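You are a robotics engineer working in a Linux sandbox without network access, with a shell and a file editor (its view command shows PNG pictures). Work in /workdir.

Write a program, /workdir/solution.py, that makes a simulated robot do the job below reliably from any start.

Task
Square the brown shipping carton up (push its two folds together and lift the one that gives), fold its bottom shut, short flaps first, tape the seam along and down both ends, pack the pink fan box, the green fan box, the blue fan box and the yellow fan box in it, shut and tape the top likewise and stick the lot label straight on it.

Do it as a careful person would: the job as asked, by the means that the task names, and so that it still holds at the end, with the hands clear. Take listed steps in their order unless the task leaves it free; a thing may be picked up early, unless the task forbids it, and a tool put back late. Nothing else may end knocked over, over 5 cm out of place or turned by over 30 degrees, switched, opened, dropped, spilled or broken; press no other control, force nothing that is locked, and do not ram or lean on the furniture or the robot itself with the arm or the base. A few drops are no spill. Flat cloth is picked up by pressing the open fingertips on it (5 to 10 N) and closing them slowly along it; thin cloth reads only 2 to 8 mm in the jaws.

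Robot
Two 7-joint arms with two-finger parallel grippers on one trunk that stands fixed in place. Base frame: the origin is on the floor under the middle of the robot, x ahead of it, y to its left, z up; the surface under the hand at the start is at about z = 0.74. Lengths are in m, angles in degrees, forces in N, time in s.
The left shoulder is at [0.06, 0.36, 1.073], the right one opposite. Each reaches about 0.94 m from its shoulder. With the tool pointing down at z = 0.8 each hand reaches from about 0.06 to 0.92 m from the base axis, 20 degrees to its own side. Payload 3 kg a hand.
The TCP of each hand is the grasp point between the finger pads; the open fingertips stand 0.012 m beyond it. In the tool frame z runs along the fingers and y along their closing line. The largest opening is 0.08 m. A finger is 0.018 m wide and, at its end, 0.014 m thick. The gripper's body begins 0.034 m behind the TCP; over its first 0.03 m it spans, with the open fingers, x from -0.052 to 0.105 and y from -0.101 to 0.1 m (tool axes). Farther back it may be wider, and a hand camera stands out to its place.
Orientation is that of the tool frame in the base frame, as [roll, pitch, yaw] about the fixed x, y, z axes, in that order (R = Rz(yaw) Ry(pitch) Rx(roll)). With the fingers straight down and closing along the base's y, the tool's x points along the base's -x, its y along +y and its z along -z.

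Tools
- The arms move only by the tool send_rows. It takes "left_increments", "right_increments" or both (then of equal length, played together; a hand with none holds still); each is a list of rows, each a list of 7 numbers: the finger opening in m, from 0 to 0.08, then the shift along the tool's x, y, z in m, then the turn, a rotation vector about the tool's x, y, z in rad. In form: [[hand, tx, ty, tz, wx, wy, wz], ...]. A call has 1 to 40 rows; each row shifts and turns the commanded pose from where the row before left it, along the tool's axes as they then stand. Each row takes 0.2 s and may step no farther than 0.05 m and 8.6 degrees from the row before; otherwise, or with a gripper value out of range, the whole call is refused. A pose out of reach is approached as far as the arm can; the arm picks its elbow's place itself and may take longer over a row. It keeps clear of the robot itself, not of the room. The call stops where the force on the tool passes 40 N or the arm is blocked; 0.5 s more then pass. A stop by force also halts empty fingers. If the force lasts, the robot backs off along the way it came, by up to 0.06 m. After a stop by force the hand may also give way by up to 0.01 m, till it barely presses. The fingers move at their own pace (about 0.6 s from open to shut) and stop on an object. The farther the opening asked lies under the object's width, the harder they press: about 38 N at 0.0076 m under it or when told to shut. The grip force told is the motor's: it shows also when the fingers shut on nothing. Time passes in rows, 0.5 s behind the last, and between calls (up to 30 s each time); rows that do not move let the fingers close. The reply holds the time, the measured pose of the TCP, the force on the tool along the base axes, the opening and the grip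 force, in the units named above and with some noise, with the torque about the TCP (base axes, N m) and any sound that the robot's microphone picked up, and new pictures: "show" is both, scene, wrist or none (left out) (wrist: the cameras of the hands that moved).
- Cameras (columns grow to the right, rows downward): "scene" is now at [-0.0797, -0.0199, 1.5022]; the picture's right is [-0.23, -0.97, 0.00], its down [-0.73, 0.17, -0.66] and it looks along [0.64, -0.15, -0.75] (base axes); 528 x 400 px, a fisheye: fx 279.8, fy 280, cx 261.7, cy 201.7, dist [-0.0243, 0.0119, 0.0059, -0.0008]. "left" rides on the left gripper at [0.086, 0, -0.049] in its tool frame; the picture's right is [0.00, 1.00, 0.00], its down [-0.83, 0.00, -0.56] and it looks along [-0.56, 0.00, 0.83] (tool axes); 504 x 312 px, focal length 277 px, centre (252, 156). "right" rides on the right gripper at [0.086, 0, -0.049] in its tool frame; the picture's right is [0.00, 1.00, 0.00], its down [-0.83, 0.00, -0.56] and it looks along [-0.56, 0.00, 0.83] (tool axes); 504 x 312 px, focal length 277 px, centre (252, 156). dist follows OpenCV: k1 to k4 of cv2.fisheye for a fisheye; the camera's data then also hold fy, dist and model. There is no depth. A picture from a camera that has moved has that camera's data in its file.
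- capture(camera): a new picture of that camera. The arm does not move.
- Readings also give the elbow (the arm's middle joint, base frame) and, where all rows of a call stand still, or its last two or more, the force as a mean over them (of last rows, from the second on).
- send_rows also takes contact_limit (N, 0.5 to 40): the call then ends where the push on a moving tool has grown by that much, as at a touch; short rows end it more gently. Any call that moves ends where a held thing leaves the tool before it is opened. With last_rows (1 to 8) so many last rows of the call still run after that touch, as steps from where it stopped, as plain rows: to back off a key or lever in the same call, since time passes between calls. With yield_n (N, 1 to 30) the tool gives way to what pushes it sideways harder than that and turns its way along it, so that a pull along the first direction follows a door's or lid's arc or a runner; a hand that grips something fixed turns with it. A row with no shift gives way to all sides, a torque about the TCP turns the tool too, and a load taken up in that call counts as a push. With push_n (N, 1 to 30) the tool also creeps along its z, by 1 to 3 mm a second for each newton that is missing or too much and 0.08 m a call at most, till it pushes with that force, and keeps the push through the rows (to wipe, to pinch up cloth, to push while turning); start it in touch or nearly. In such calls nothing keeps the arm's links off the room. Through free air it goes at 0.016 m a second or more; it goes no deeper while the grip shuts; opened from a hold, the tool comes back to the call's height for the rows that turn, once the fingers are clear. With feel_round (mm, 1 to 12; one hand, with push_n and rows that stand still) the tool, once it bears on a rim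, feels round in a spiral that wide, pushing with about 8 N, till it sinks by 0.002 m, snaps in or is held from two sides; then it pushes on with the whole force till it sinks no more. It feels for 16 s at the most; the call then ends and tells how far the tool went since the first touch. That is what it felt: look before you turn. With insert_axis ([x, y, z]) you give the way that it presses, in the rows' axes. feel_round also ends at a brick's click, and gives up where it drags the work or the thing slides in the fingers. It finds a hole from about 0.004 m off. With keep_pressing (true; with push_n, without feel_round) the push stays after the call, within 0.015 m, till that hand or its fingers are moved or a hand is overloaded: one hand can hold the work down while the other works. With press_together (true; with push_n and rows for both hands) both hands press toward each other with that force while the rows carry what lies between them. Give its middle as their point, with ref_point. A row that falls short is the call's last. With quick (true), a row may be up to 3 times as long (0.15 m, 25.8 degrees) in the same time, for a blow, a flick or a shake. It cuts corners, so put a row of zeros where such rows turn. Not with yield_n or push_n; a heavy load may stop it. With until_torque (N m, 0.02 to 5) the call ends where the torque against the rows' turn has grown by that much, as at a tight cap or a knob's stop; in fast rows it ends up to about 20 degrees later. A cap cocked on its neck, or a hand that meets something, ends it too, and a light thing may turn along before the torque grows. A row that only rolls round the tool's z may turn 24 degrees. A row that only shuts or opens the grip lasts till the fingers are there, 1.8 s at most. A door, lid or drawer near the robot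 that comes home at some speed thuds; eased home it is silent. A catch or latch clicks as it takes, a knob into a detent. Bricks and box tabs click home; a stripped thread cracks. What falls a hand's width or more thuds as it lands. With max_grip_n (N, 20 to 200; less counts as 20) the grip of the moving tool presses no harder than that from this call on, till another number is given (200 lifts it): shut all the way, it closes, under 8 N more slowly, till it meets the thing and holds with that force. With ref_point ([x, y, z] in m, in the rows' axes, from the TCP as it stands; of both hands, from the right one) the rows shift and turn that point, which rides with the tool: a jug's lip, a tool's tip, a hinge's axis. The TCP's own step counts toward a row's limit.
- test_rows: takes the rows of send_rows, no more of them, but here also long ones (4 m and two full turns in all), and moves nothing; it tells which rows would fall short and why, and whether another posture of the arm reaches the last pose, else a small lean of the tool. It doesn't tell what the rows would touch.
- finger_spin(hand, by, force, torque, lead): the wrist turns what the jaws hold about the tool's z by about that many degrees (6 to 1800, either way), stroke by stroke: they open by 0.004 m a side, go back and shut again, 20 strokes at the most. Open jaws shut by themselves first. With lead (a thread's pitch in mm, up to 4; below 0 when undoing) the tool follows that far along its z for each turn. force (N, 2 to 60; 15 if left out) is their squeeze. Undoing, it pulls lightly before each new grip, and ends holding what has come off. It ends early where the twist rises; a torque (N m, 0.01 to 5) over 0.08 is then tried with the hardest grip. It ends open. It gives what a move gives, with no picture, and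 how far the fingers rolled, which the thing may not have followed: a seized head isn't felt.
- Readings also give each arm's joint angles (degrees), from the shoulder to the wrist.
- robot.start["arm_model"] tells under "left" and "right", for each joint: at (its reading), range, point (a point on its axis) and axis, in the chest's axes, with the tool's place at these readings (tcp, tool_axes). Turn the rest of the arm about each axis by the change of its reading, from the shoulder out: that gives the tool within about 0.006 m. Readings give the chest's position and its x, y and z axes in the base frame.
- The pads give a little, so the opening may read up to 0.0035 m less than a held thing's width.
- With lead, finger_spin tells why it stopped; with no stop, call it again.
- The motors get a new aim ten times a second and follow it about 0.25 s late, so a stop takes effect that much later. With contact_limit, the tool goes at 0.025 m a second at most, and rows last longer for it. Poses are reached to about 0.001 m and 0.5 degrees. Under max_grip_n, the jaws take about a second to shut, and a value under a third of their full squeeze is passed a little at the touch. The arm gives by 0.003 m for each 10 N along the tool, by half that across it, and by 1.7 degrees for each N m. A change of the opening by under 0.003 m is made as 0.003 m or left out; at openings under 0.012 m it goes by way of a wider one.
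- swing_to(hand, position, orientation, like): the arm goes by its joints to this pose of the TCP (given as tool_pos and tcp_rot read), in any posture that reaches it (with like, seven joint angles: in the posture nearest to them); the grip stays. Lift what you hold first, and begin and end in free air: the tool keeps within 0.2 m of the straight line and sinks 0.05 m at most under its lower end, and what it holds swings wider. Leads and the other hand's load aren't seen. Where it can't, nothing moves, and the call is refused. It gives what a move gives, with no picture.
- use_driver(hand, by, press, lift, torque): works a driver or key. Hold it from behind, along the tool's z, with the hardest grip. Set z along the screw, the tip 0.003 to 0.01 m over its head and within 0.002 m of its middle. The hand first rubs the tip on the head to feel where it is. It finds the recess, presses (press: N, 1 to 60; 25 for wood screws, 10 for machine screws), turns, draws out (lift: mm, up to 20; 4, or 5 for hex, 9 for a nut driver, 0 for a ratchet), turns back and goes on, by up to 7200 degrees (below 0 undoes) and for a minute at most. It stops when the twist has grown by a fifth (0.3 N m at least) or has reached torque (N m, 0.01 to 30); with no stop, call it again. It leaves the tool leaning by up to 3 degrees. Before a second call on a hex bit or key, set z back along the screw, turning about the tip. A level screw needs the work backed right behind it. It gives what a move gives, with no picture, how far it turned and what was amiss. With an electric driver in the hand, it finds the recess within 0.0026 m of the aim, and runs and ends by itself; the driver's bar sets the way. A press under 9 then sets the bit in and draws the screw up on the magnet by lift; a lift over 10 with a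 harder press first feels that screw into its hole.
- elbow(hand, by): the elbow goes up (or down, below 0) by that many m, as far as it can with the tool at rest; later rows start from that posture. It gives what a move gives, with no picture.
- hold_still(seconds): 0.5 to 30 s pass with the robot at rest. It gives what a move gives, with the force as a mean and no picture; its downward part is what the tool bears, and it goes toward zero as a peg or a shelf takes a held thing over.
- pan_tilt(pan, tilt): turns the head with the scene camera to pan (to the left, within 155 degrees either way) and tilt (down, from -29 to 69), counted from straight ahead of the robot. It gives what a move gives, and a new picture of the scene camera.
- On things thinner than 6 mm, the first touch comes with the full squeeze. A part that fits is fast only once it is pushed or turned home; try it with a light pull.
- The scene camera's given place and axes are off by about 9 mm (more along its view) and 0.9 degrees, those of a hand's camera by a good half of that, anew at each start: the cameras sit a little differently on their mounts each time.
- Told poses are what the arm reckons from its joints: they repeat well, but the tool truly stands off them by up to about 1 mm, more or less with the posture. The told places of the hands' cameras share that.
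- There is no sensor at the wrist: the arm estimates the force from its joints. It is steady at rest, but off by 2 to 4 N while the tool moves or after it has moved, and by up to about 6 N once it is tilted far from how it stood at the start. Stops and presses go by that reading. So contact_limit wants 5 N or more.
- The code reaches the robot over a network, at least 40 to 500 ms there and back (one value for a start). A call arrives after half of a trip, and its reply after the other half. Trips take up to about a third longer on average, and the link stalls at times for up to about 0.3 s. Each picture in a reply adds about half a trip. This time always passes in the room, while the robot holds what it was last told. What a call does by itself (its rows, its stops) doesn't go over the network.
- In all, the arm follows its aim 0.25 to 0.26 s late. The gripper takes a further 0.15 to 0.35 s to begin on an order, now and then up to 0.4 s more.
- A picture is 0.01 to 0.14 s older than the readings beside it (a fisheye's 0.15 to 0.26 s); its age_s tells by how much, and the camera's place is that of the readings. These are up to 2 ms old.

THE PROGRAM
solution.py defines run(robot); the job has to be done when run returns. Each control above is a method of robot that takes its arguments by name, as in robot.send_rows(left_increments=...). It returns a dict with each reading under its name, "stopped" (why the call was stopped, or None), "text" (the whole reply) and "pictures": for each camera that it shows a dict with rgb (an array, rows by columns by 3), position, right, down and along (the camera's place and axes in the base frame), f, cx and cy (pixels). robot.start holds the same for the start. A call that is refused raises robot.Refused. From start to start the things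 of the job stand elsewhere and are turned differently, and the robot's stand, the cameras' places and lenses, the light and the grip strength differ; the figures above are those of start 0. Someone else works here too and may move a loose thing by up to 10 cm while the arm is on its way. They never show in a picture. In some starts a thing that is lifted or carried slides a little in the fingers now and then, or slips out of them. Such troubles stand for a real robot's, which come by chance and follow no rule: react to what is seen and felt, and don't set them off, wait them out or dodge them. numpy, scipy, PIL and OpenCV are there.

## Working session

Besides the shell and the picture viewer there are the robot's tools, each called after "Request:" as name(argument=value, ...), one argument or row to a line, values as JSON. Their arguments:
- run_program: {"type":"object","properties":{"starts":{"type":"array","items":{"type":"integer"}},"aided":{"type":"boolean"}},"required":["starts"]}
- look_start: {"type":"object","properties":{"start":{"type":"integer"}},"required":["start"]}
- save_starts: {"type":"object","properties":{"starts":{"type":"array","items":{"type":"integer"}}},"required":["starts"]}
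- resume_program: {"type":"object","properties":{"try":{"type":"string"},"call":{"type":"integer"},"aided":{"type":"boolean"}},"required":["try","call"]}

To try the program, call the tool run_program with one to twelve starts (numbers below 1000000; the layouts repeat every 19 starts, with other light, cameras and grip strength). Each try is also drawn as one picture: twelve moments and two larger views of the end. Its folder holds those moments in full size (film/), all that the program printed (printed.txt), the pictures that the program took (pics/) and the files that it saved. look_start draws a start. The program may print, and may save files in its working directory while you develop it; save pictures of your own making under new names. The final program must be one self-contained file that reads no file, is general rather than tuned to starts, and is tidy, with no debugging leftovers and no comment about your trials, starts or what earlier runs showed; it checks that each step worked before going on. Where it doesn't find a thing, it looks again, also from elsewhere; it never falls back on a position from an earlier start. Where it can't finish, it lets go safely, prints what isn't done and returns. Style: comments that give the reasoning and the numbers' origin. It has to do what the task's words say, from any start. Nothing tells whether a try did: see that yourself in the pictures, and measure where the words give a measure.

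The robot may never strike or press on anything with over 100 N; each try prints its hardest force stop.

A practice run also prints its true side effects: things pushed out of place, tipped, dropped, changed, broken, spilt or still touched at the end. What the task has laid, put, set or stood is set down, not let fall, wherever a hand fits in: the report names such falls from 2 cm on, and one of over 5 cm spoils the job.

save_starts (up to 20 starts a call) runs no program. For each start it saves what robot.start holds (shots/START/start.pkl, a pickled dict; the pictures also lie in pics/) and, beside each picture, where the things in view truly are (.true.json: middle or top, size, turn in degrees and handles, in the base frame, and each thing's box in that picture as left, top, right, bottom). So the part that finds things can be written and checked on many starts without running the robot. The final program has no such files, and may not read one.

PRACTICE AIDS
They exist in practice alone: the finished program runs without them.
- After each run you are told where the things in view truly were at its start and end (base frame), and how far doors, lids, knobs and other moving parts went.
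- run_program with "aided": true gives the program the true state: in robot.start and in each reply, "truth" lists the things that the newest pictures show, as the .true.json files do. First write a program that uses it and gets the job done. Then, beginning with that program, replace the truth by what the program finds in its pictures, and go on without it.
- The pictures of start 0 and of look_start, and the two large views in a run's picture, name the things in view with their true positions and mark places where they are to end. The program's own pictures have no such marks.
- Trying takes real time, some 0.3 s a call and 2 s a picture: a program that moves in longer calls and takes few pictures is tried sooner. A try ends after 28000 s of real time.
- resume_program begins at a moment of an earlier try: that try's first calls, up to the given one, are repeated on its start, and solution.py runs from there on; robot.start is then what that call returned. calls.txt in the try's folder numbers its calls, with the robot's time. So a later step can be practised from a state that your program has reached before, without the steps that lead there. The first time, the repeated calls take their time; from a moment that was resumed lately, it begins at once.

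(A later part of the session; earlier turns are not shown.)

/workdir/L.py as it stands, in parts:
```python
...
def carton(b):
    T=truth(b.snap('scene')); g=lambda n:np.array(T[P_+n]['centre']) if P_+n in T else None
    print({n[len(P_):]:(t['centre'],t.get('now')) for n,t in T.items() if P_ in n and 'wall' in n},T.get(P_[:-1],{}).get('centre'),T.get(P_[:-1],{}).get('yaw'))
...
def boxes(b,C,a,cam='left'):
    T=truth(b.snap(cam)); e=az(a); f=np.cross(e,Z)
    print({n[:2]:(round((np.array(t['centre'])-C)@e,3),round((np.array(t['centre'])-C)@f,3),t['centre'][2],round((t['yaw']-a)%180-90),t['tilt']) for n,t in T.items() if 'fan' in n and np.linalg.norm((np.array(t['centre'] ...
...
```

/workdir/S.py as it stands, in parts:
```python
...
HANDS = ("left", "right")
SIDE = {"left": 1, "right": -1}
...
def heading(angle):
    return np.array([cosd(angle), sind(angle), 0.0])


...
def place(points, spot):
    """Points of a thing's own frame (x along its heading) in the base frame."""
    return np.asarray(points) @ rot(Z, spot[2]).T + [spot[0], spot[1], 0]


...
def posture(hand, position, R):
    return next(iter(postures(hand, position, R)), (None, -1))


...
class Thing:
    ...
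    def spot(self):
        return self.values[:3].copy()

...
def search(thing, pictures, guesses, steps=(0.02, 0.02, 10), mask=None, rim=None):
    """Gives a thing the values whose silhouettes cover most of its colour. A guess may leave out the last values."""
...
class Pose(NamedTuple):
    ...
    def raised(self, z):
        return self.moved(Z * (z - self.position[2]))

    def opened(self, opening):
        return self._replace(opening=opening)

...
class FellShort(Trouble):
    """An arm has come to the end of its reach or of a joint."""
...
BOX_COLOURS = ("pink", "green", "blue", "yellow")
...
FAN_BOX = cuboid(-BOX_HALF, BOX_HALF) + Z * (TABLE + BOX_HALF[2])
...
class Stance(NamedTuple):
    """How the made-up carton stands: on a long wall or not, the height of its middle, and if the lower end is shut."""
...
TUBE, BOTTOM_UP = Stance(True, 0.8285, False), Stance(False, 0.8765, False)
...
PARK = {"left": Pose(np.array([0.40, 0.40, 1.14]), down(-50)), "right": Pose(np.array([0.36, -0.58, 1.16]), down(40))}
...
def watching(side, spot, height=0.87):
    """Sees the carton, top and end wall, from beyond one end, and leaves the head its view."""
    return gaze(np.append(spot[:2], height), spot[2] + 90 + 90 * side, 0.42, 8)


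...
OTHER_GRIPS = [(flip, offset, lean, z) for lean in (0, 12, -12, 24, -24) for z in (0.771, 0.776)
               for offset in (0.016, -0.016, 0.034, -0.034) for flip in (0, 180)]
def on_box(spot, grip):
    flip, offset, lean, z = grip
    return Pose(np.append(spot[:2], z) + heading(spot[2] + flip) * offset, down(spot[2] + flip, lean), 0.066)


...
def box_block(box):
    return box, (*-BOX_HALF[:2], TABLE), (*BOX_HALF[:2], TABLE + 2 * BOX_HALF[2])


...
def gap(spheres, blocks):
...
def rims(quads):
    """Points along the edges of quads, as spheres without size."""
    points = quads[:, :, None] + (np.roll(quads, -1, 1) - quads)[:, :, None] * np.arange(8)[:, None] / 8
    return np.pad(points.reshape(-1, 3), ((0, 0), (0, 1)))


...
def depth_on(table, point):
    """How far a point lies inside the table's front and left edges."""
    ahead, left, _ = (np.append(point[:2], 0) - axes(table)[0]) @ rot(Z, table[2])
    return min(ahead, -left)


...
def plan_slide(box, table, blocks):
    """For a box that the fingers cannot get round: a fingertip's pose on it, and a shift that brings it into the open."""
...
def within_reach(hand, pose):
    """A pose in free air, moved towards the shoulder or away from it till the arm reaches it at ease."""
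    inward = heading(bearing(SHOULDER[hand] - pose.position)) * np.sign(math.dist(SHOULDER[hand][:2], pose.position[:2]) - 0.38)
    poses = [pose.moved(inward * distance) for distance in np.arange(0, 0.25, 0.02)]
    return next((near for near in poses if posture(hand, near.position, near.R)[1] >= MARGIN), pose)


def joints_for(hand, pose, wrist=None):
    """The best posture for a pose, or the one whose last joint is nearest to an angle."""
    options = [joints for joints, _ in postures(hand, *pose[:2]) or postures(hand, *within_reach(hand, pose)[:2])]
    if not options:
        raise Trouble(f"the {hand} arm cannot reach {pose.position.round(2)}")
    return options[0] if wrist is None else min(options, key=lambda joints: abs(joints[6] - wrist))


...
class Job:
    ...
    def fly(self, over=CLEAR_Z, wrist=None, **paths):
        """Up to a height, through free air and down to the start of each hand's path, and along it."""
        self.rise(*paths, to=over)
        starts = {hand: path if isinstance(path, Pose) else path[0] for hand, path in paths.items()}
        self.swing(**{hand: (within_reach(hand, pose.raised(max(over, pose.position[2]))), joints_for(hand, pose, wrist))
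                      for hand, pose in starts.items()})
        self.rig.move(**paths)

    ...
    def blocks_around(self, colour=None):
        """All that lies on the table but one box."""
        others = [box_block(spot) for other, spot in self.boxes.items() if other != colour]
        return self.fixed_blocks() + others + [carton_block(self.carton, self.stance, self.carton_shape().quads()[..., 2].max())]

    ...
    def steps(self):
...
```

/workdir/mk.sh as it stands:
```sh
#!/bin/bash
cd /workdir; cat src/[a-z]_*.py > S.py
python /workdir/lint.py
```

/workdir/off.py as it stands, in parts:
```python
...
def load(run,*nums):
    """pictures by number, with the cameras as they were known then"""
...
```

View /workdir/v/a.png

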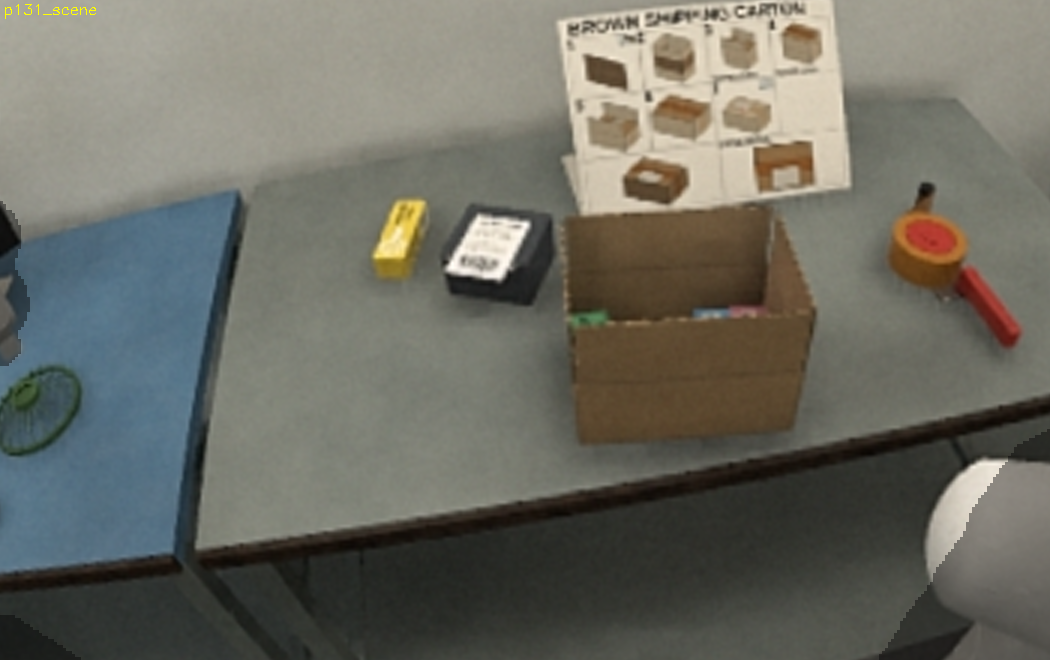

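```bash
cd /workdir && cat > k103.py <<'EOF'
from off import *
st=pickle.load(open('runs/131_start131/state11.pkl','rb'))[1][1]
job=Job.__new__(Job); job.__dict__.update(st); job.stance=Stance(*job.stance)
box=np.array([0.8792,0.115,166.9]); blocks=job.blocks_around('yellow')
for g in OTHER_GRIPS+[(f,o,l,z) for f in (0,180) for o in (0.034,-0.034,0.045,-0.045) for l in (24,-24,32,-32,40,-40) for z in (0.771,0.776)]:
    pose=on_box(box,g); r=[(round(e,2),round(gap(s,blocks),3),round(gap(s,[box_block(box)]),3)) for s,e in map(filled,[("left",pose),("left",pose.raised(0.92))])]
    if r[0][0]>0: print(g,pose.position,np.array(r).ravel())
EOF
python k103.py; sed -n '/^def posture/,$p' src/a_base.py | head -70
```

```text
(180, -0.034, 12, 0.771) [0.8461 0.1227 0.771 ] [ 1.5   -0.01   0.01   2.27   0.107  0.131]
(180, -0.034, 12, 0.776) [0.8461 0.1227 0.776 ] [ 1.58  -0.006  0.01   2.27   0.107  0.131]
(0, 0.034, -12, 0.771) [0.8461 0.1227 0.771 ] [ 1.5   -0.01   0.01   2.27   0.107  0.131]
(0, 0.034, -12, 0.776) [0.8461 0.1227 0.776 ] [ 1.58  -0.006  0.01   2.27   0.107  0.131]
(180, -0.016, 24, 0.771) [0.8636 0.1186 0.771 ] [ 2.41  -0.009  0.011  3.44   0.109  0.132]
(180, -0.034, 24, 0.771) [0.8461 0.1227 0.771 ] [ 3.52  -0.013  0.011  4.39   0.107  0.132]
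(180, -0.016, 24, 0.776) [0.8636 0.1186 0.776 ] [ 2.48  -0.008  0.011  3.44   0.109  0.132]
(180, -0.034, 24, 0.776) [0.8461 0.1227 0.776 ] [ 3.58  -0.012  0.011  4.39   0.107  0.132]
(0, 0.016, -24, 0.771) [0.8636 0.1186 0.771 ] [ 2.41  -0.009  0.011  3.44   0.109  0.132]
(0, 0.034, -24, 0.771) [0.8461 0.1227 0.771 ] [ 3.52  -0.013  0.011  4.38   0.107  0.132]
(0, 0.016, -24, 0.776) [0.8636 0.1186 0.776 ] [ 2.48  -0.008  0.011  3.44   0.109  0.132]
(0, 0.034, -24, 0.776) [0.8461 0.1227 0.776 ] [ 3.58  -0.012  0.011  4.38   0.107  0.132]
(0, 0.034, -24, 0.771) [0.8461 0.1227 0.771 ] [ 3.52  -0.013  0.011  4.38   0.107  0.132]
(0, 0.034, -24, 0.776) [0.8461 0.1227 0.776 ] [ 3.58  -0.012  0.011  4.38   0.107  0.132]
(0, 0.034, -32, 0.771) [0.8461 0.1227 0.771 ] [ 4.21  -0.014  0.01   4.75   0.108  0.132]
(0, 0.034, -32, 0.776) [0.8461 0.1227 0.776 ] [ 4.27  -0.014  0.01   4.75   0.108  0.132]
(0, 0.034, -40, 0.771) [0.8461 0.1227 0.771 ] [ 4.11  -0.015  0.009  4.95   0.108  0.132]
(0, 0.034, -40, 0.776) [0.8461 0.1227 0.776 ] [ 4.13  -0.015  0.01   4.95   0.108  0.132]
(0, 0.045, -24, 0.771) [0.8354 0.1252 0.771 ] [ 4.1   -0.015  0.011  4.38   0.106  0.132]
(0, 0.045, -24, 0.776) [0.8354 0.1252 0.776 ] [ 4.15  -0.014  0.011  4.38   0.106  0.132]
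(0, 0.045, -32, 0.771) [0.8354 0.1252 0.771 ] [ 4.53  -0.016  0.01   4.75   0.106  0.132]
(0, 0.045, -32, 0.776) [0.8354 0.1252 0.776 ] [ 4.62  -0.016  0.01   4.75   0.106  0.132]
(0, 0.045, -40, 0.771) [0.8354 0.1252 0.771 ] [ 4.    -0.017  0.01   4.78   0.107  0.132]
(0, 0.045, -40, 0.776) [0.8354 0.1252 0.776 ] [ 4.03  -0.017  0.01   4.78   0.107  0.132]
(180, -0.034, 24, 0.771) [0.8461 0.1227 0.771 ] [ 3.52  -0.013  0.011  4.39   0.107  0.132]
(180, -0.034, 24, 0.776) [0.8461 0.1227 0.776 ] [ 3.58  -0.012  0.011  4.39   0.107  0.132]
(180, -0.034, 32, 0.771) [0.8461 0.1227 0.771 ] [ 4.21  -0.014  0.01   5.27   0.108  0.131]
(180, -0.034, 32, 0.776) [0.8461 0.1227 0.776 ] [ 4.27  -0.014  0.01   5.27   0.108  0.131]
(180, -0.034, 40, 0.771) [0.8461 0.1227 0.771 ] [ 4.11  -0.015  0.009  4.95   0.1    0.118]
(180, -0.034, 40, 0.776) [0.8461 0.1227 0.776 ] [ 4.13  -0.015  0.01   4.95   0.1    0.118]
(180, -0.045, 24, 0.771) [0.8354 0.1252 0.771 ] [ 4.1   -0.015  0.011  4.91   0.106  0.132]
(180, -0.045, 24, 0.776) [0.8354 0.1252 0.776 ] [ 4.15  -0.014  0.011  4.91   0.106  0.132]
(180, -0.045, 32, 0.771) [0.8354 0.1252 0.771 ] [ 4.53  -0.016  0.01   5.73   0.106  0.132]
(180, -0.045, 32, 0.776) [0.8354 0.1252 0.776 ] [ 4.62  -0.016  0.01   5.73   0.106  0.132]
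(180, -0.045, 40, 0.771) [0.8354 0.1252 0.771 ] [ 4.    -0.017  0.01   4.78   0.103  0.124]
(180, -0.045, 40, 0.776) [0.8354 0.1252 0.776 ] [ 4.03  -0.017  0.01   4.78   0.103  0.124]
def postures(hand, position, R):
    """All joint angles that give a tool pose, the best first, each with its least distance from a limit.

    The last joint is swept through its range; the other six then follow in closed form.
    """
    def dot(a, b):
        return (a * b).sum(-1, keepdims=True)

    sign = -SIDE[hand]
    l1, l2 = math.hypot(UPPER_ARM, ELBOW_OFFSET), math.hypot(FOREARM, ELBOW_OFFSET)
    bend1, bend2 = math.atan2(ELBOW_OFFSET, UPPER_ARM), math.atan2(ELBOW_OFFSET, FOREARM)
    j7 = np.radians(np.tile(np.arange(-207, 119, 3.0), 2))[:, None]
    branch = np.repeat([1, -1], len(j7) // 2)[:, None]
    x6 = np.cos(j7) * R[:, 0] - sign * np.sin(j7) * R[:, 1]
    y6 = np.cross(R[:, 2], x6)
    reach = position - TOOL_LENGTH * R[:, 2] + WRIST_OFFSET * x6 - SHOULDER[hand]
    length = np.sqrt(dot(reach, reach))
    reach = reach / length
    with np.errstate(invalid="ignore", divide="ignore"):
        j4 = np.pi - np.arccos((l1 ** 2 + l2 ** 2 - length ** 2) / (2 * l1 * l2)) + bend1 + bend2
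        slope = np.arccos((l2 ** 2 + length ** 2 - l1 ** 2) / (2 * l2 * length)) + bend2
        across = y6 - reach * dot(y6, reach)
        size = np.sqrt(dot(across, across))
        share = dot(reach, y6) / np.tan(slope) / size
        to_elbow = (share * across + branch * np.sqrt(1 - share ** 2) * np.cross(reach, across)) / size
    z4, y4 = np.cos(slope) * reach - np.sin(slope) * to_elbow, np.cross(to_elbow, reach)
    x4 = np.cross(y4, z4)
    z3 = np.cos(j4) * z4 - np.sin(j4) * x4
    j1, j2 = np.arctan2(z3[:, 1:2], z3[:, :1]), np.arccos(np.clip(z3[:, 2:], -1, 1))
    j3 = np.arctan2(y4[:, 2:], -np.cross(y4, z3)[:, 2:])
    j5, j6 = np.arctan2(-dot(y6, x4), dot(y6, y4)), np.arctan2(-dot(z4, x6), dot(z4, R[:, 2]))
    back = np.pi * (abs(j3) > np.pi / 2)
    q = np.degrees(np.hstack([sign * wrap(j1 + back, 2 * np.pi), np.cos(back) * j2, sign * wrap(j3 + back, 2 * np.pi),
                              j4, sign * j5, j6, j7]))
    margin = np.minimum(q - LIMITS[:, 0], LIMITS[:, 1] - q).min(1)
    swivel = np.degrees(np.arcsin(np.minimum(abs(y4[:, 2]), 1)))
    good = np.flatnonzero((margin > 0) & (to_elbow[:, 2] > 0) & (swivel < 55))
    # An upright elbow keeps the arms apart and off the work; nearness to a limit weighs three times as much.
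    order = good[np.argsort(swivel[good] + 3 * np.maximum(0, 30 - margin[good]))]
    return list(zip(q[order], margin[order]))


def unlike(joints, other):
    """How much two postures differ. The first and third joints count together: with the upper arm upright they are one."""
    change = joints - other
    return abs(change[0] + change[2]) + abs(change[4:]).sum()


def posture(hand, position, R):
    return next(iter(postures(hand, position, R)), (None, -1))
```

```bash
cd /workdir && cat k30.py; cat k96.py; nproc; ls -d runs/13[01]_* runs/128_* | tr '\n' ' '
```

```text
from k35 import *
class Fake(Job):
    gun_out=False
    def __init__(s,n):
        s.table,s.carton,s.gun,s.label,s.leaflet,s.boxes=layout(n); s.stance=None; s.flaps=OPEN; s.skew=0; s.out=[]; s.offered=None
    def locate_boxes(s): pass
    def pick_box(s,c,choose): s.c=c; g=choose(s.boxes[c]); s.g=g; return g
    def set_box_down(s,spot,grip): s.out.append(f'{s.c[0]}{grip[2] or ""}>{spot[0]:.2f},{spot[1]:.2f}'); s.boxes[s.c]=spot
    def slide_box(s,c):
        p,sh=plan_slide(s.boxes[c],s.table,s.blocks_around(c)); s.boxes[c]=s.boxes[c]+sh; s.out.append(f'slide {c[0]} {sh[:2].round(2)}')
    def drag(s,goal,top,o=(0,0)): s.out.append(f"drag{s.carton.round(2)}{(goal-s.carton).round(2)} o{np.round(o,3)} e{min(trials(drag_uses(s.carton,goal,top,o),s.fixed_blocks())):.1f} g{min(pair(*dragging(s.carton,goal,h,top,o).values()) for h in (0,.5,1)):.3f}"); s.carton=goal
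    def lay_in(s,c,*a): s.out.append('['+c[0]+']')
    def packed(s): return BOX_COLOURS
    def measure(s): pass
for n in (map(int,sys.argv[1:]) if sys.argv[1:] else range(19)):
    j=Fake(n); t=time.time()
    try:
        j.make_room(); j.stance=UPRIGHT; j.carton=j.work
        for c in BOX_COLOURS: j.pack(c)
    except Trouble as e: j.out.append('TROUBLE '+str(e))
    print(n,j.work.round(2),*j.out,round(time.time()-t))
from off import *
import re
from multiprocessing import Pool
F={}
for f in sorted(glob.glob('runs/1[0-2][0-9]_*/state2.pkl')): F[int(re.search(r'start(\d+)',f)[1])%19]=f
def one(k):
    d=pickle.load(open(F[k],'rb'))[1][1]; table=d['table']; label=d['label']
    blocks=feeder_blocks(label)+leaflet_blocks(d['leaflet'])+gun_blocks(d['gun'])
    def ok(work):
        def tried():
            yield gap(nose_use(work), feeder_blocks(label)) / ROOM
            yield from trials(work_uses(work), blocks)
        return all(t>=1 for t in tried())
    spots = spots_near((0.52, -0.2, 70), table, np.arange(0.11, 0.26, 0.02), np.arange(-0.26, -0.03, 0.02), range(65, 91, 5), 0.005)
    edge=lambda w:depth_on(table,shifted(w,-0.2))
    w=plan_work(table,label,blocks); best=None
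    return f"{k} table {table.round(2)} now {w.round(2)} ease {ok(w)} edge {edge(w):.3f} | best {None if best is None else (best.round(2),round(edge(best),3))}"
with Pool(6) as P:
    for r in P.map(one,sorted(F)): print(r.replace('array','').replace('np.float64',''))
2
runs/128_start100 runs/128_start102 runs/128_start103 runs/128_start105 runs/128_start110 runs/128_start111 runs/128_start113 runs/128_start42 runs/128_start88 runs/128_start95 runs/128_start96 runs/128_start97 runs/130_start100 runs/131_start102 runs/131_start110 runs/131_start114 runs/131_start115 runs/131_start116 runs/131_start119 runs/131_start122 runs/131_start124 runs/131_start130 runs/131_start131 runs/131_start42 runs/131_start50 
```

```bash
cd /workdir && cat k35.py | head -30; sed -n 1,60p src/a_base.py; sed -n 1,118p src/e_poses.py | sed -n 1,45p
```

```text
from k21 import *
import os
def works():
    if os.path.exists('works.pkl'): return pickle.load(open('works.pkl','rb'))
    W={}
    for s in range(19):
        tb,c,g,l,lf,B=layout(s); W[s]=plan_work(tb,l,feeder_blocks(l)+leaflet_blocks(lf)+gun_blocks(g))
    pickle.dump(W,open('works.pkl','wb')); return W
def pair(pl,pr):
    A,B=filled(('left',pl))[0],filled(('right',pr))[0]
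    return (np.linalg.norm(A[:,None,:3]-B[None,:,:3],axis=2)-A[:,3:4]-B[None,:,3]).min()
if __name__=='__main__':
  W=works(); print({s:tuple(w.round(2).tolist()) for s,w in W.items()})
  for a,b in ((0,0),(0.03,0.03),(0.04,0.04),(0.05,0),(0,0.05)):
    out=[]
    for s,w in W.items():
        e=heading(w[2]); g=[]
        P=lambda side,st,*k,**kw:on_long_flap(side,w,st,*k,**kw).moved(e*(a if side>0 else -b))
        g.append(min(pair(P(1,BOTTOM_UP,0,off=0.02).moved(Z*z),P(-1,BOTTOM_UP,0,off=0.02).moved(Z*z)) for z in (0,0.1)))
        g.append(min(pair(P(1,BOTTOM_UP,an),P(-1,BOTTOM_UP,an)) for an in (0,20,40,60)))
        g.append(min(pair(P(1,UPRIGHT,0,off=0.02).moved(Z*z),P(-1,UPRIGHT,90,0.05)) for z in (0,0.05,0.1)))
        g.append(min(pair(P(1,UPRIGHT,an),P(-1,UPRIGHT,90,0.05)) for an in (0,20,40,60)))
        out.append(g)
    out=np.array(out); print(a,b,'min',out.min(0).round(3),'median',np.median(out,0).round(3),'s4',out[4].round(3),'s3',out[3].round(3))
"""Make up a flat shipping carton, pack four fan boxes in it, tape it shut and label it.

Words used throughout: a `spot` is (x, y, heading in degrees) of a thing on the table. For the carton,
e is the direction of its seam (towards the robot's left end), f points across it away from the robot.
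Lengths are in m, angles in degrees, forces in N.
"""
import contextlib
import itertools
import math
import re
from functools import partial
from typing import NamedTuple

import cv2
import numpy as np
from scipy.optimize import least_squares
from scipy.spatial.transform import Rotation

X, Y, Z = np.eye(3)
TABLE = 0.74
HANDS = ("left", "right")
SIDE = {"left": 1, "right": -1}


class Trouble(Exception):
    """A step did not come out as it should."""


# ---------------------------------------------------------------- geometry

def sind(angle):
    return math.sin(math.radians(angle))


def cosd(angle):
    return math.cos(math.radians(angle))


def wrap(angle, period=360):
    return (angle + period / 2) % period - period / 2


def unit(v):
    return v / np.linalg.norm(v)


def heading(angle):
    return np.array([cosd(angle), sind(angle), 0.0])


def bearing(v):
    return math.degrees(math.atan2(v[1], v[0]))


def rot(axis, angle):
    return cv2.Rodrigues(axis * math.radians(angle))[0]


def frame(z, x):
    """Tool orientation with the fingers along z and the camera on the side of x."""


# ---------------------------------------------------------------- the hands' poses for each piece of work
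# In these, `side` is +1 for the left hand or end and -1 for the right one. A finger's edge is 0.009 from its middle.

EDGE = 0.009
CLEAR_Z = 1.1  # hands swing about above the leaflet and the carton's tallest stance, both about 1.01
GUN_CLEAR_Z = 1.3  # the gun hangs 0.27 under its hand
PARK = {"left": Pose(np.array([0.40, 0.40, 1.14]), down(-50)), "right": Pose(np.array([0.36, -0.58, 1.16]), down(40))}


def gaze(target, yaw, distance, lean=0):
    """Turns the hand's camera, which looks 34 degrees off the fingers, on a point."""
    R = down(yaw, lean)
    return Pose(target - distance * leaning(heading(yaw), 34 + lean) - R @ [0.086, 0, -0.049], R, 0.08)


def watching(side, spot, height=0.87):
    """Sees the carton, top and end wall, from beyond one end, and leaves the head its view."""
    return gaze(np.append(spot[:2], height), spot[2] + 90 + 90 * side, 0.42, 8)


def dragging(start, goal, share, height, offset=(0, 0)):
    """Both hands' shut fingers on a carton that is dragged, about a point off its middle; they are abreast half way.

    The left hand leans for more reach, and the right one turns its thin side to it.
    """
    middle = axes(shifted(start + (goal - start) * share, *offset), height)[0]
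    across = 80 + (goal[2] - start[2]) * (share - 0.5)
    left, right = (middle + side * 0.09 * heading(across) for side in (1, -1))
    away = heading(bearing(left - SHOULDER["left"]))
    return {"left": tip_at(left, frame(leaning(away, 20), away), 0.0, -EDGE), "right": tip_at(right, down(across), 0.0)}


def at_fold(side, spot, along, height, lean, flank):
    """A point of the fingers' flank (x, z in the tool's frame) at a fold of the carton; the hand leans to the left."""
    middle, e, f = axes(spot, height)
    R = frame(leaning(-e, lean), side * e)
    return Pose(middle + e * along - f * 0.015 - R @ [flank[0], 0, flank[1]], R, 0.04)


END_WALL, RAISED = 0.17, 72  # up to this angle of the end walls the left fingertips have room at the lower fold


def lower_wall(angle):
```

```bash
cd /workdir && cat > dry.py <<'EOF'
"""kinematic dry run of the whole job: dry.py [rounds] [perturb] [layouts...]"""
import S, sys, glob, re, pickle, collections, time, traceback
from S import *
np.set_printoptions(precision=3, suppress=True, linewidth=200)
F={}
for f in sorted(glob.glob('runs/1[0-9][0-9]_*/state1.pkl')): F[int(re.search(r'start(\d+)',f)[1])%19]=f
SKIP=('move','fly','glide','rise','carry','grip','<lambda>','swing','carry_box','park','<dictcomp>')
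class FR:
    def __init__(s,job):
        s.job=job; s.aim={h:PARK[h].opened(0.08) for h in HANDS}; s.readings={'heard':'rip','right_finger_force':30}; s.rec={}; s.f=0; s.q={h:joints_for(h,PARK[h]) for h in HANDS}; s.o={h:0.08 for h in HANDS}
    def who(s):
        f=sys._getframe(2); soft=False
        while f.f_code.co_name in SKIP: soft|=f.f_code.co_name in('glide',); f=f.f_back
        return f'{f.f_code.co_name}:{f.f_lineno}',soft
    def move(s,left=None,right=None,**k):
        who,soft=s.who()
        for h,path in zip(HANDS,(left,right)):
            if path is None: continue
            for p in [path] if isinstance(path,Pose) else path:
                q,m=posture(h,p.position,p.R)
                if not soft and m<s.rec.get((who,h),(99,))[0]: s.rec[who,h]=(m,p.position)
                if q is None:
                    if soft: raise FellShort(who)
                else: s.q[h]=q
                s.aim[h]=p if p.opening is not None else p.opened(s.aim[h].opening)
    def swing(s,h,pose,like): s.aim[h]=pose.opened(s.aim[h].opening); s.q[h]=like; return True
    def pose(s,h): return s.aim[h]
    def opening(s,h): return max(s.aim[h].opening,0.044 if h=='left' else 0.022)
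    def joints(s,h): return s.q[h]
    def force(s,h): s.f+=1; return heading(s.job.carton[2])*s.f*SIDE[h]*10
    def wait(s,t): pass
    def lift_elbow(s,h): pass
    def picture(s,n): return None
    def grip(s,h,o,force=200): s.aim[h]=s.aim[h].opened(o); return s.opening(h)
def fakefit(things,*a,**k):
    for t in things:
        t.match,t.evidence=(0,0) if sys._getframe(1).f_code.co_name=='lay_label' else (1,100)
S.fit=fakefit; S.search=lambda *a,**k:None
class Fake(Job):
    def __init__(s,k,seed,P):
        r=s.r=np.random.default_rng(seed*100+k); s.P=P
        d=pickle.load(open(F[k],'rb'))[1][1]; s.__dict__.update(d); s.put_back=None; s.pictures=[]; s.out=[]
        g=np.append(r.uniform(-1,1,2)*0.015*P,0); n=lambda a,b:np.array([*r.uniform(-a,a,2),r.uniform(-b,b)])*P
        s.table=s.table+g+n(0.005,0.5); s.leaflet=s.leaflet+g; s.label=s.label+g+n(0.01,10); s.gun=s.gun_home=s.gun+g+n(0.015,10); s.carton=s.carton+g+n(0.005,3)
        s.boxes={c:b+g for c,b in s.boxes.items()}; s.rig=FR(s); s.bare=0; s.last=None
        s.moved=r.choice(BOX_COLOURS) if P else None
        S.bare_parts=s.bare_parts
    def bare_parts(s,*a): s.bare^=1; return {'right end','seam'} if s.bare else set()
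    def refit(s,t,*a,**k): t.match,t.evidence=1,100; return True
    def measure(s):
        views={hand: within_reach(hand, watching(side, s.carton, 0.87)) for hand, side in SIDE.items()}; s.fly(**views)
        if s.stance and s.stance!=TUBE and sys._getframe(1).f_code.co_name in('unclasp','tape','fold_short_top_flaps'):
            s.carton=s.carton+[*s.r.uniform(-0.011,0.011,2),s.r.uniform(-3,2)]
    def locate_boxes(s): pass
    def pick_box(s,c,choose):
        s.c=c
        if c==s.moved:
            s.moved=None
            for _ in range(50):
                b=s.boxes[c]+heading(s.r.uniform(0,360))*s.r.uniform(0.04,0.1)
                if gap(rims(place(FAN_BOX,b)),s.blocks_around(c))>0.002 and min(depth_on(s.table,q) for q in place(FAN_BOX[4],b))>0: s.boxes[c]=b; s.out.append(f'moved {c[0]} {b.round(3)}'); break
        return Job.pick_box(s,c,choose)
    def set_box_down(s,spot,grip): Job.set_box_down(s,spot,grip); s.out.append(f'{s.c[0]}>{spot[0]:.2f},{spot[1]:.2f}'); s.boxes[s.c]=spot
    def slide_box(s,c):
        Job.slide_box(s,c); sh=plan_slide(s.boxes[c],s.table,s.blocks_around(c))[1]; s.boxes[c]=s.boxes[c]+sh*0.8; s.out.append(f'slide {c[0]} {sh[:2].round(2)}')
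    def drag(s,goal,o): Job.drag(s,goal,o); s.out.append('drag')
    def carry_carton(s,goal,tilt=25): s.out.append(f'carry{(goal-s.carton).round(2)}'); Job.carry_carton(s,goal,tilt)
    def packed(s): return BOX_COLOURS
    def sight_label(s): return True
def one(a):
    k,seed,P=a; j=Fake(k,seed,P); t=time.time()
    try:
        for name,step in j.steps()[1:]: step()
    except Trouble as e: j.out.append(f'TROUBLE in {name}: {e}')
    bad={w:v for w,v in j.rig.rec.items() if v[0]<BAD}
    return k,seed,j.work,j.out,bad,time.time()-t
BAD=2
if __name__=='__main__':
    from multiprocessing import Pool
    R=int(sys.argv[1]); P=float(sys.argv[2]); ks=[int(a) for a in sys.argv[3:]] or sorted(F)
    with Pool(2) as pool:
        n=0
        for k,seed,work,out,bad,t in pool.imap(one,[(k,seed,P) for k in ks for seed in range(R)]):
            tr=[o for o in out if 'TROUBLE' in o]; n+=bool(tr or any(v[0]<0 for v in bad.values()))
            if tr or bad or R==1: print(k,seed,work if work is None else work.round(3),*(out if tr or R==1 else []),*[f'{w[0]}{w[1][0].upper()}={v[0]:.0f}' for w,v in bad.items()],flush=True)
    print('bad',n,'of',R*len(ks))
EOF
./mk.sh; time python dry.py 1 0 2>&1 | cut -c1-330 | tail -25
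```

```text
0 0 [ 0.57 -0.18 80.  ] b>0.66,0.14 g>0.48,0.08 p>0.51,0.23 y>0.81,0.14 carry[0.02 0.2  0.  ]
1 0 [ 0.488 -0.16  80.   ] p>0.39,0.29 g>0.54,0.32 carry[-0.03 -0.19  0.  ]
2 0 [ 0.598 -0.16  90.   ] g>0.51,0.11 p>0.72,0.29 drag y>0.81,0.23 carry[-0.   -0.15  0.  ] measure_hold:2181R=-1 lay_label:2420L=-1 lay_label:2422L=-1 lay_label:2425L=-1
3 0 [ 0.468 -0.2   80.   ] slide g [0.02 0.1 ] p>0.39,0.17 g>0.42,0.11
4 0 [ 0.5  -0.18 85.  ] p>0.42,0.20 drag
5 0 [ 0.598 -0.16  85.   ] p>0.51,0.08 drag carry[ 0.02 -0.06  0.  ]
6 0 [ 0.6  -0.16 85.  ] p>0.81,0.32 drag slide y [0.01 0.05] y>0.81,0.26
7 0 [ 0.538 -0.2   75.   ] g>0.42,0.02 p>0.42,0.20 drag carry[-0.03  0.24  0.  ]
8 0 [ 0.57 -0.18 80.  ] b>0.63,0.14 g>0.48,0.08 p>0.81,0.20 drag slide y [0.01 0.03] y>0.81,0.11 carry[-0.02  0.27  0.  ]
9 0 [ 0.548 -0.2   85.   ] p>0.75,0.38 drag
10 0 [ 0.57 -0.18 80.  ] g>0.48,0.08 p>0.66,0.23 carry[-0.01 -0.12  0.  ] carry[-0.03 -0.    0.  ] lay_label:2420L=-1 lay_label:2425L=2
11 0 [ 0.518 -0.18  85.   ] g>0.48,0.38 p>0.81,0.26 drag carry[ 0.01 -0.06  0.  ]
12 0 [ 0.518 -0.18  80.   ] g>0.78,0.23 drag TROUBLE in stick the label on: there is no room for labelling the carton peel_label:2392L=-1
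13 0 [ 0.498 -0.18  85.   ] p>0.69,0.32 drag slide y [0.07 0.  ] y>0.78,0.26 carry[ 0.01 -0.04  0.  ]
14 0 [ 0.548 -0.2   85.   ] p>0.78,0.38 drag carry[ 0.01 -0.02  0.  ]
15 0 [ 0.598 -0.16  85.   ] g>0.51,0.08 p>0.75,0.11 drag y>0.81,0.17 carry[-0.02 -0.14  0.  ] lay_label:2420L=-1 lay_label:2422L=-1 lay_label:2425L=-1
16 0 [ 0.45 -0.1  90.  ] g>0.42,0.26 p>0.60,0.32 drag drag drag b>0.54,0.20 carry[ 0.01 -0.16  0.  ]
17 0 [ 0.548 -0.2   85.   ] p>0.48,0.29 drag y>0.81,0.17 carry[-0.01 -0.04  0.  ]
18 0 [ 0.598 -0.16  85.   ] p>0.72,0.20 drag carry[ 0.01 -0.09  0.  ] measure_hold:2181R=0
bad 4 of 19
real	0m25.975s
user	0m50.486s
sys	0m0.629s
```

```bash
cd /workdir && cat k95.py; python k95.py 2>&1 | cut -c1-200 | tail -50
```

```text
from off import *
import re
for f in sorted(glob.glob('runs/1[0-2][0-9]_*/log.txt')):
    L=open(f).read().splitlines(); dr=None; sp=f.replace('log.txt','state2.pkl')
    if not glob.glob(sp): continue
    d=pickle.load(open(sp,'rb'))[1][1]
    for i,l in enumerate(L):
        if l.startswith('STEP'): st=l.split()[1]
        if l.startswith('LETGO') and 'Dropped' in l and 'tape' in l: dr=re.findall(r"'(\w+):",l)[1:3]; prev=[x for x in L[max(0,i-3):i] if 'R [' in x]; pos=np.array(re.search(r'R \[([^]]*)\]',prev[-1])[1].split(),float) if prev else np.zeros(3)
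        if l.startswith('FALLEN') and dr:
            m=re.search(r'true \[([^]]*)\] .* (\S+)$',l)
            if m: p=np.array(m[1].split(','),float); print(f[5:-8],st,dr[0],'hand depth %.2f z %.2f'%(depth_on(d['table'],pos),pos[2]),'gun depth %.2f'%depth_on(d['table'],p),'tilt',m[2])
            else: print(f[5:-8],st,dr,'hand depth %.2f'%depth_on(d['table'],pos),l[:40])
            dr=None
119_start61 5 tape_from_left hand depth 0.17 z 1.17 gun depth 0.17 tilt 176
119_start63 5 measure_hold hand depth 0.22 z 1.25 gun depth 0.18 tilt 176
119_start64 5 measure_hold hand depth 0.26 z 1.25 gun depth 0.20 tilt 176
125_start63 5 return_gun hand depth 0.30 z 1.07 gun depth 0.27 tilt 176
125_start64 5 measure_hold hand depth 0.26 z 1.06 gun depth 0.18 tilt 90
125_start64 14 tape_from_right hand depth 0.16 z 1.13 gun depth 0.05 tilt 90
125_start88 5 pick_gun hand depth 0.16 z 0.83 gun depth 0.27 tilt 0
125_start88 5 tape_from_right hand depth 0.15 z 1.20 gun depth 0.05 tilt 90
127_start24 5 tape_from_right hand depth 0.22 z 1.08 gun depth 0.04 tilt 90
127_start50 5 tape_from_left hand depth 0.14 z 1.21 gun depth 0.06 tilt 0
127_start88 5 tape_from_right hand depth 0.17 z 1.17 gun depth 0.12 tilt 90
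127_start92 5 tape_from_right hand depth 0.22 z 1.08 gun depth 0.10 tilt 90
128_start102 14 measure_hold hand depth 0.26 z 1.06 gun depth 0.19 tilt 90
128_start102 14 tape_from_left hand depth 0.15 z 1.14 gun depth 0.06 tilt 90
128_start110 5 pick_gun hand depth 0.18 z 0.89 gun depth 0.26 tilt 0
128_start110 14 measure_hold hand depth 0.22 z 1.13 gun depth 0.19 tilt 176
128_start42 14 tape_from_left hand depth 0.14 z 1.14 gun depth 0.17 tilt 176
128_start88 14 measure_hold hand depth 0.28 z 1.06 gun depth 0.23 tilt 90
```

```bash
cd /workdir && grep "FIT card\|LETGO\|^STEP" runs/131_start130/log.txt | sed 's/  */ /g; s/bbf.*//' | sed -n 1,45p | cut -c1-150; n=$(grep -n "LETGO.*FellShort" runs/131_start130/log.txt | head -1 | cut -d: -f1); sed -n "$((n-4)),$((n))p" runs/131_start130/log.txt | cut -c1-330
```

```text
STEP 0 look at the table 0.0 cpu 0 carton None work None
FIT card ['p000_s'] [ 0.5477 -0.1801 -4.0507] m0.96 n437 | true None None None 
FIT card ['p000_s', 'p001_l', 'p002_l'] [ 0.5392 -0.1794 175.8873] m0.93 n1681 | true None None None 
STEP 1 square the carton up 53.3 cpu 3 carton [ 0.5392 -0.1794 175.8873] work None
FIT card ['p023_s'] [ 0.5369 -0.2155 176.1946] m0.54 n114 | true [0.454, -0.173, 0.742] -4.0 0 
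LETGO <run_path>.Trouble: the carton is not where it was ['square_up:1891', 'make_room:1883', 'drag:1860']
FIT card ['p024_s', 'p025_l', 'p026_r'] [ 0.5403 -0.1798 175.8681] m0.96 n909 | true [0.454, -0.173, 0.742] -4.0 0 
FIT card ['p028_s'] [ 0.5396 -0.1798 175.9148] m0.89 n175 | true [0.454, -0.173, 0.742] -4.0 0 
FIT card ['p029_s', 'p030_l', 'p031_r'] [ 0.5081 -0.1615 156.7513] m0.97 n927 | true [0.454, -0.173, 0.742] -4.0 0 
FIT card ['p033_s'] [ 0.5071 -0.1608 156.8367] m1.00 n229 | true [0.454, -0.173, 0.742] -4.0 0 
FIT card ['p034_s', 'p035_l', 'p036_r'] [ 0.4828 -0.1484 140.2048] m0.99 n1040 | true [0.454, -0.173, 0.742] -4.0 0 
FIT card ['p038_s'] [ 0.4819 -0.1477 140.2668] m0.90 n168 | true [0.454, -0.173, 0.742] -4.0 0 
FIT card ['p039_s', 'p040_l', 'p041_r'] [ 0.4704 -0.1433 136.4212] m0.99 n1011 | true [0.454, -0.173, 0.742] -4.0 0 
FIT card ['p043_s'] [ 0.4699 -0.143 136.3839] m1.00 n239 | true [0.454, -0.173, 0.742] -4.0 0 
FIT card ['p044_s', 'p045_l', 'p046_r'] [ 0.4628 -0.1469 132.9451] m0.99 n1036 | true [0.405, -0.084, 0.742] -47.0 0 
FIT card ['p048_s'] [ 0.4621 -0.1468 132.8408] m0.99 n236 | true [0.405, -0.084, 0.742] -47.0 0 
FIT card ['p049_s', 'p050_l', 'p051_r'] [ 0.4551 -0.1494 127.9835] m0.99 n1057 | true [0.403, -0.082, 0.742] -52.0 0 
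FIT card ['p053_s'] [ 0.4546 -0.1491 127.9122] m1.00 n248 | true [0.403, -0.082, 0.742] -52.0 0 
FIT card ['p054_s', 'p055_l', 'p056_r'] [ 0.4525 -0.1484 125.34 ] m0.99 n1049 | true [0.403, -0.078, 0.742] -55.0 0 
FIT card ['p058_s'] [ 0.4516 -0.1481 125.2896] m0.99 n263 | true [0.403, -0.078, 0.742] -55.0 0 
FIT card ['p059_s', 'p060_l', 'p061_r'] [ 0.4509 -0.1477 123.2804] m0.99 n1041 | true [0.404, -0.076, 0.742] -57.0 0 
FIT card ['p063_s'] [ 0.45 -0.1471 123.1485] m0.94 n239 | true [0.404, -0.076, 0.742] -57.0 0 
FIT card ['p064_s', 'p065_l', 'p066_r'] [ 0.4408 -0.1468 115.3933] m0.99 n1102 | true [0.404, -0.069, 0.742] -64.0 0 
FIT card ['p068_s'] [ 0.4401 -0.1464 115.1229] m0.94 n233 | true [0.404, -0.069, 0.742] -64.0 0 
FIT card ['p069_s', 'p070_l', 'p071_r'] [ 0.4399 -0.146 114.4021] m0.99 n1025 | true [0.405, -0.068, 0.742] -65.0 0 
FIT card ['p073_s'] [ 0.4393 -0.1457 114.1706] m0.94 n234 | true [0.405, -0.068, 0.742] -65.0 0 
FIT card ['p074_s', 'p075_l', 'p076_r'] [ 0.4378 -0.1448 112.2047] m0.99 n1088 | true [0.405, -0.065, 0.742] -68.0 0 
FIT card ['p078_s'] [ 0.4372 -0.1445 111.9045] m0.93 n239 | true [0.405, -0.065, 0.742] -68.0 0 
FIT card ['p079_s', 'p080_l', 'p081_r'] [ 0.4364 -0.1444 111.1967] m0.99 n1040 | true [0.405, -0.064, 0.742] -69.0 0 
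FIT card ['p083_s'] [ 0.4361 -0.1443 110.8554] m0.94 n233 | true [0.405, -0.064, 0.742] -69.0 0 
FIT card ['p084_s', 'p085_l', 'p086_r'] [ 0.435 -0.1442 109.9358] m1.00 n998 | true [0.406, -0.063, 0.742] -70.0 0 
LETGO <run_path>.Trouble: the flat carton could not be brought to a free place ['square_up:1891', 'make_room:1884']
FIT card ['p087_s', 'p088_l', 'p089_r'] [ 0.435 -0.1442 109.9455] m0.99 n1011 | true [0.406, -0.063, 0.742] -70.0 0 
FIT card ['p091_s'] [ 0.4348 -0.1438 109.6757] m0.94 n248 | true [0.406, -0.063, 0.742] -70.0 0 
FIT card ['p092_s', 'p093_l', 'p094_r'] [ 0.4344 -0.1442 109.2873] m0.99 n966 | true [0.406, -0.063, 0.742] -71.0 0 
FIT card ['p096_s'] [ 0.434 -0.1438 108.9722] m0.94 n239 | true [0.406, -0.063, 0.742] -71.0 0 
FIT card ['p097_s', 'p098_l', 'p099_r'] [ 0.4321 -0.1435 108.0994] m0.99 n1019 | true [0.405, -0.062, 0.742] -72.0 0 
FIT card ['p101_s'] [ 0.4318 -0.1432 107.6848] m0.94 n205 | true [0.405, -0.062, 0.742] -72.0 0 
FIT card ['p102_s', 'p103_l', 'p104_r'] [ 0.4228 -0.1417 102.2015] m0.99 n939 | true [0.405, -0.058, 0.742] -78.0 0 
FIT card ['p106_s'] [ 0.423 -0.1416 101.9282] m1.00 n285 | true [0.405, -0.058, 0.742] -78.0 0 
FIT card ['p107_s', 'p108_l', 'p109_r'] [ 0.4284 -0.1694 101.5118 -0.1251 1.5527 0.3068 1.3324 1.8113] m0.93 n596 | true [0.429, -0.168, 0.742] -78.0 
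STEP 2 stand it bottom up 894.7 cpu 28 carton [ 0.4284 -0.1694 101.5118] work [ 0.45 -0.1 90. ]
FIT card ['p111_s'] [ 0.4276 -0.1673 101.0577 -1.306 1.4623 0.9908 1.7969 1.7339] m0.97 n170 | true [0.429, -0.168, 0.742] -78.0 0 
FIT card ['p112_s', 'p113_l', 'p114_r'] [ 0.4541 -0.097 89.4283 -3.0069 6.3295 -2.0204 -0.019 2.1687] m0.76 n545 | true [0.364, -0.1, 0.876] -90.0 90 
STEP 3 fold the short bottom flaps 941.7 cpu 29 carton [ 0.4541 -0.097 89.4283] work [ 0.45 -0.1 90. ]
  1178.7 swing hold_carton>fly:1624 L [ 0.326 -0.138  1.02 ] F[0 0 0] o0.080 J[  38    0   16  141  -55   -1 -126]   
     ODD elbow 0.01 unlike 121 like [  63   -1    0  146    5   -5 -174]
  1181.2 send_ hold_carton>fly:1626 L [ 0.455 -0.037  1.019] F[ 0 -1 -1] o0.080 J[ 124   -8  -76  146   18   -4 -209]   
  1184.2 send_ tape_from_right>hold_carton:2237 L [ 0.455 -0.036  0.989] F[ 1  0 -1] o0.063 J[ 164   -6 -115  147   21  -11 -205]    SHORT left hand out of reach, approached as far as the arm can row 11 (row 11: joint 1 at its end (1 is at the shoulder); short by 0.003 m and 2.0 degrees)
LETGO <run_path>.FellShort: a move ended early (left hand out of reach, approached as far as the arm can) ['tape:2310', 'tape_from_right:2283', 'hold_carton:2237']
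```

```bash
cd /workdir && grep "make_room>drag\|drag>fly" runs/131_start130/log.txt | grep send_ | sed 's/ J\[[^]]*\]//g; s/  */ /g' | grep "drag:186[23]" | head -24 | cut -c1-170; for f in runs/1[0-3][0-9]_*/log.txt; do n=$(grep -c "drag>fly.*\] .* R " $f); s=${f#*start}; s=${s%/*}; [ $n -gt 2 ] && echo -n "${f:5:3}_$s(L$((s%19))):$n "; done
```

```text
 215.0 send_ make_room>drag:1862 L [ 0.462 -0.088 0.767] F[ 0 4 12] o0.000 R [ 0.473 -0.264 0.764] F[-9 -3 22] o0.000 
 221.4 send_ make_room>drag:1863 L [ 0.47 -0.049 0.767] F[-7 -6 12] o0.000 R [ 0.4 -0.204 0.763] F[14 -6 18] o0.000 
 258.2 send_ make_room>drag:1862 L [ 0.434 -0.046 0.765] F[ 1 3 11] o0.000 R [ 0.448 -0.221 0.765] F[-6 -4 18] o0.000 
 264.1 send_ make_room>drag:1863 L [ 0.454 -0.014 0.764] F[-7 -1 11] o0.000 R [ 0.384 -0.172 0.764] F[10 -6 12] o0.000 
 300.1 send_ make_room>drag:1862 L [ 0.461 -0.08 0.768] F[ 0 4 16] o0.000 R [ 0.474 -0.257 0.765] F[-5 -2 16] o0.000 
 306.4 send_ make_room>drag:1863 L [ 0.454 -0.074 0.767] F[ 2 -3 14] o0.000 R [ 0.38 -0.232 0.765] F[10 -4 14] o0.000 
 342.8 send_ make_room>drag:1862 L [ 0.465 -0.058 0.767] F[ 2 2 12] o0.000 R [ 0.478 -0.232 0.765] F[-7 -2 24] o0.000 
 349.1 send_ make_room>drag:1863 L [ 0.468 -0.061 0.767] F[-7 10 15] o0.000 R [ 0.398 -0.221 0.765] F[15 -7 20] o0.000 
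 386.2 send_ make_room>drag:1862 L [ 0.458 -0.06 0.766] F[ 0 2 13] o0.000 R [ 0.472 -0.236 0.765] F[-6 -6 25] o0.000 
 392.6 send_ make_room>drag:1863 L [ 0.461 -0.061 0.766] F[-9 10 15] o0.000 R [ 0.396 -0.222 0.765] F[15 -5 20] o0.000 
 429.2 send_ make_room>drag:1862 L [ 0.452 -0.064 0.766] F[ 1 2 14] o0.000 R [ 0.462 -0.238 0.765] F[-5 -3 18] o0.000 
 434.8 send_ make_room>drag:1863 L [ 0.454 -0.062 0.766] F[-10 3 15] o0.000 R [ 0.389 -0.222 0.765] F[11 -6 15] o0.000 
 471.7 send_ make_room>drag:1862 L [ 0.45 -0.063 0.766] F[ 1 3 14] o0.000 R [ 0.457 -0.237 0.765] F[-5 -3 16] o0.000 
 477.2 send_ make_room>drag:1863 L [ 0.453 -0.061 0.766] F[-9 3 14] o0.000 R [ 0.391 -0.222 0.765] F[ 9 -5 12] o0.000 
 513.8 send_ make_room>drag:1862 L [ 0.45 -0.06 0.766] F[ 0 3 15] o0.000 R [ 0.454 -0.237 0.765] F[-7 -3 24] o0.000 
 518.5 send_ make_room>drag:1863 L [ 0.452 -0.057 0.766] F[-6 6 16] o0.000 R [ 0.395 -0.223 0.765] F[14 -7 18] o0.000 
 554.9 send_ make_room>drag:1862 L [ 0.448 -0.06 0.766] F[ 0 2 13] o0.000 R [ 0.437 -0.237 0.766] F[-5 -3 17] o0.000 
 558.1 send_ make_room>drag:1863 L [ 0.448 -0.06 0.766] F[-4 -4 12] o0.000 R [ 0.398 -0.226 0.765] F[12 -6 12] o0.000 
 594.4 send_ make_room>drag:1862 L [ 0.448 -0.06 0.766] F[ 0 3 14] o0.000 R [ 0.435 -0.234 0.765] F[-5 -3 17] o0.000 
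 597.6 send_ make_room>drag:1863 L [ 0.449 -0.059 0.766] F[-1 1 13] o0.000 R [ 0.399 -0.224 0.765] F[ 9 -4 12] o0.000 
 633.8 send_ make_room>drag:1862 L [ 0.448 -0.059 0.766] F[ 0 2 14] o0.000 R [ 0.432 -0.234 0.765] F[-5 -1 17] o0.000 
 637.0 send_ make_room>drag:1863 L [ 0.448 -0.059 0.766] F[-2 -2 13] o0.000 R [ 0.402 -0.227 0.765] F[12 -4 15] o0.000 
 673.3 send_ make_room>drag:1862 L [ 0.446 -0.059 0.766] F[ 1 3 15] o0.000 R [ 0.43 -0.234 0.765] F[-4 -3 16] o0.000 
 676.0 send_ make_room>drag:1863 L [ 0.447 -0.059 0.766] F[-1 0 15] o0.000 R [ 0.402 -0.228 0.765] F[11 -4 14] o0.000 
101_26(L7):4 101_35(L16):7 106_35(L16):4 109_49(L11):3 109_56(L18):3 119_59(L2):3 119_70(L13):3 119_72(L15):3 119_74(L17):3 119_75(L18):3 125_63(L6):3 125_87(L11):5 125_92(L16):6 127_49(L11):3 127_64(L7):4 127_74(L17):3 127_87(L11):3 127_92(L16):12 128_111(L16):6 128_113(L18):3 131_130(L16):16 131_50(L12):3 
```

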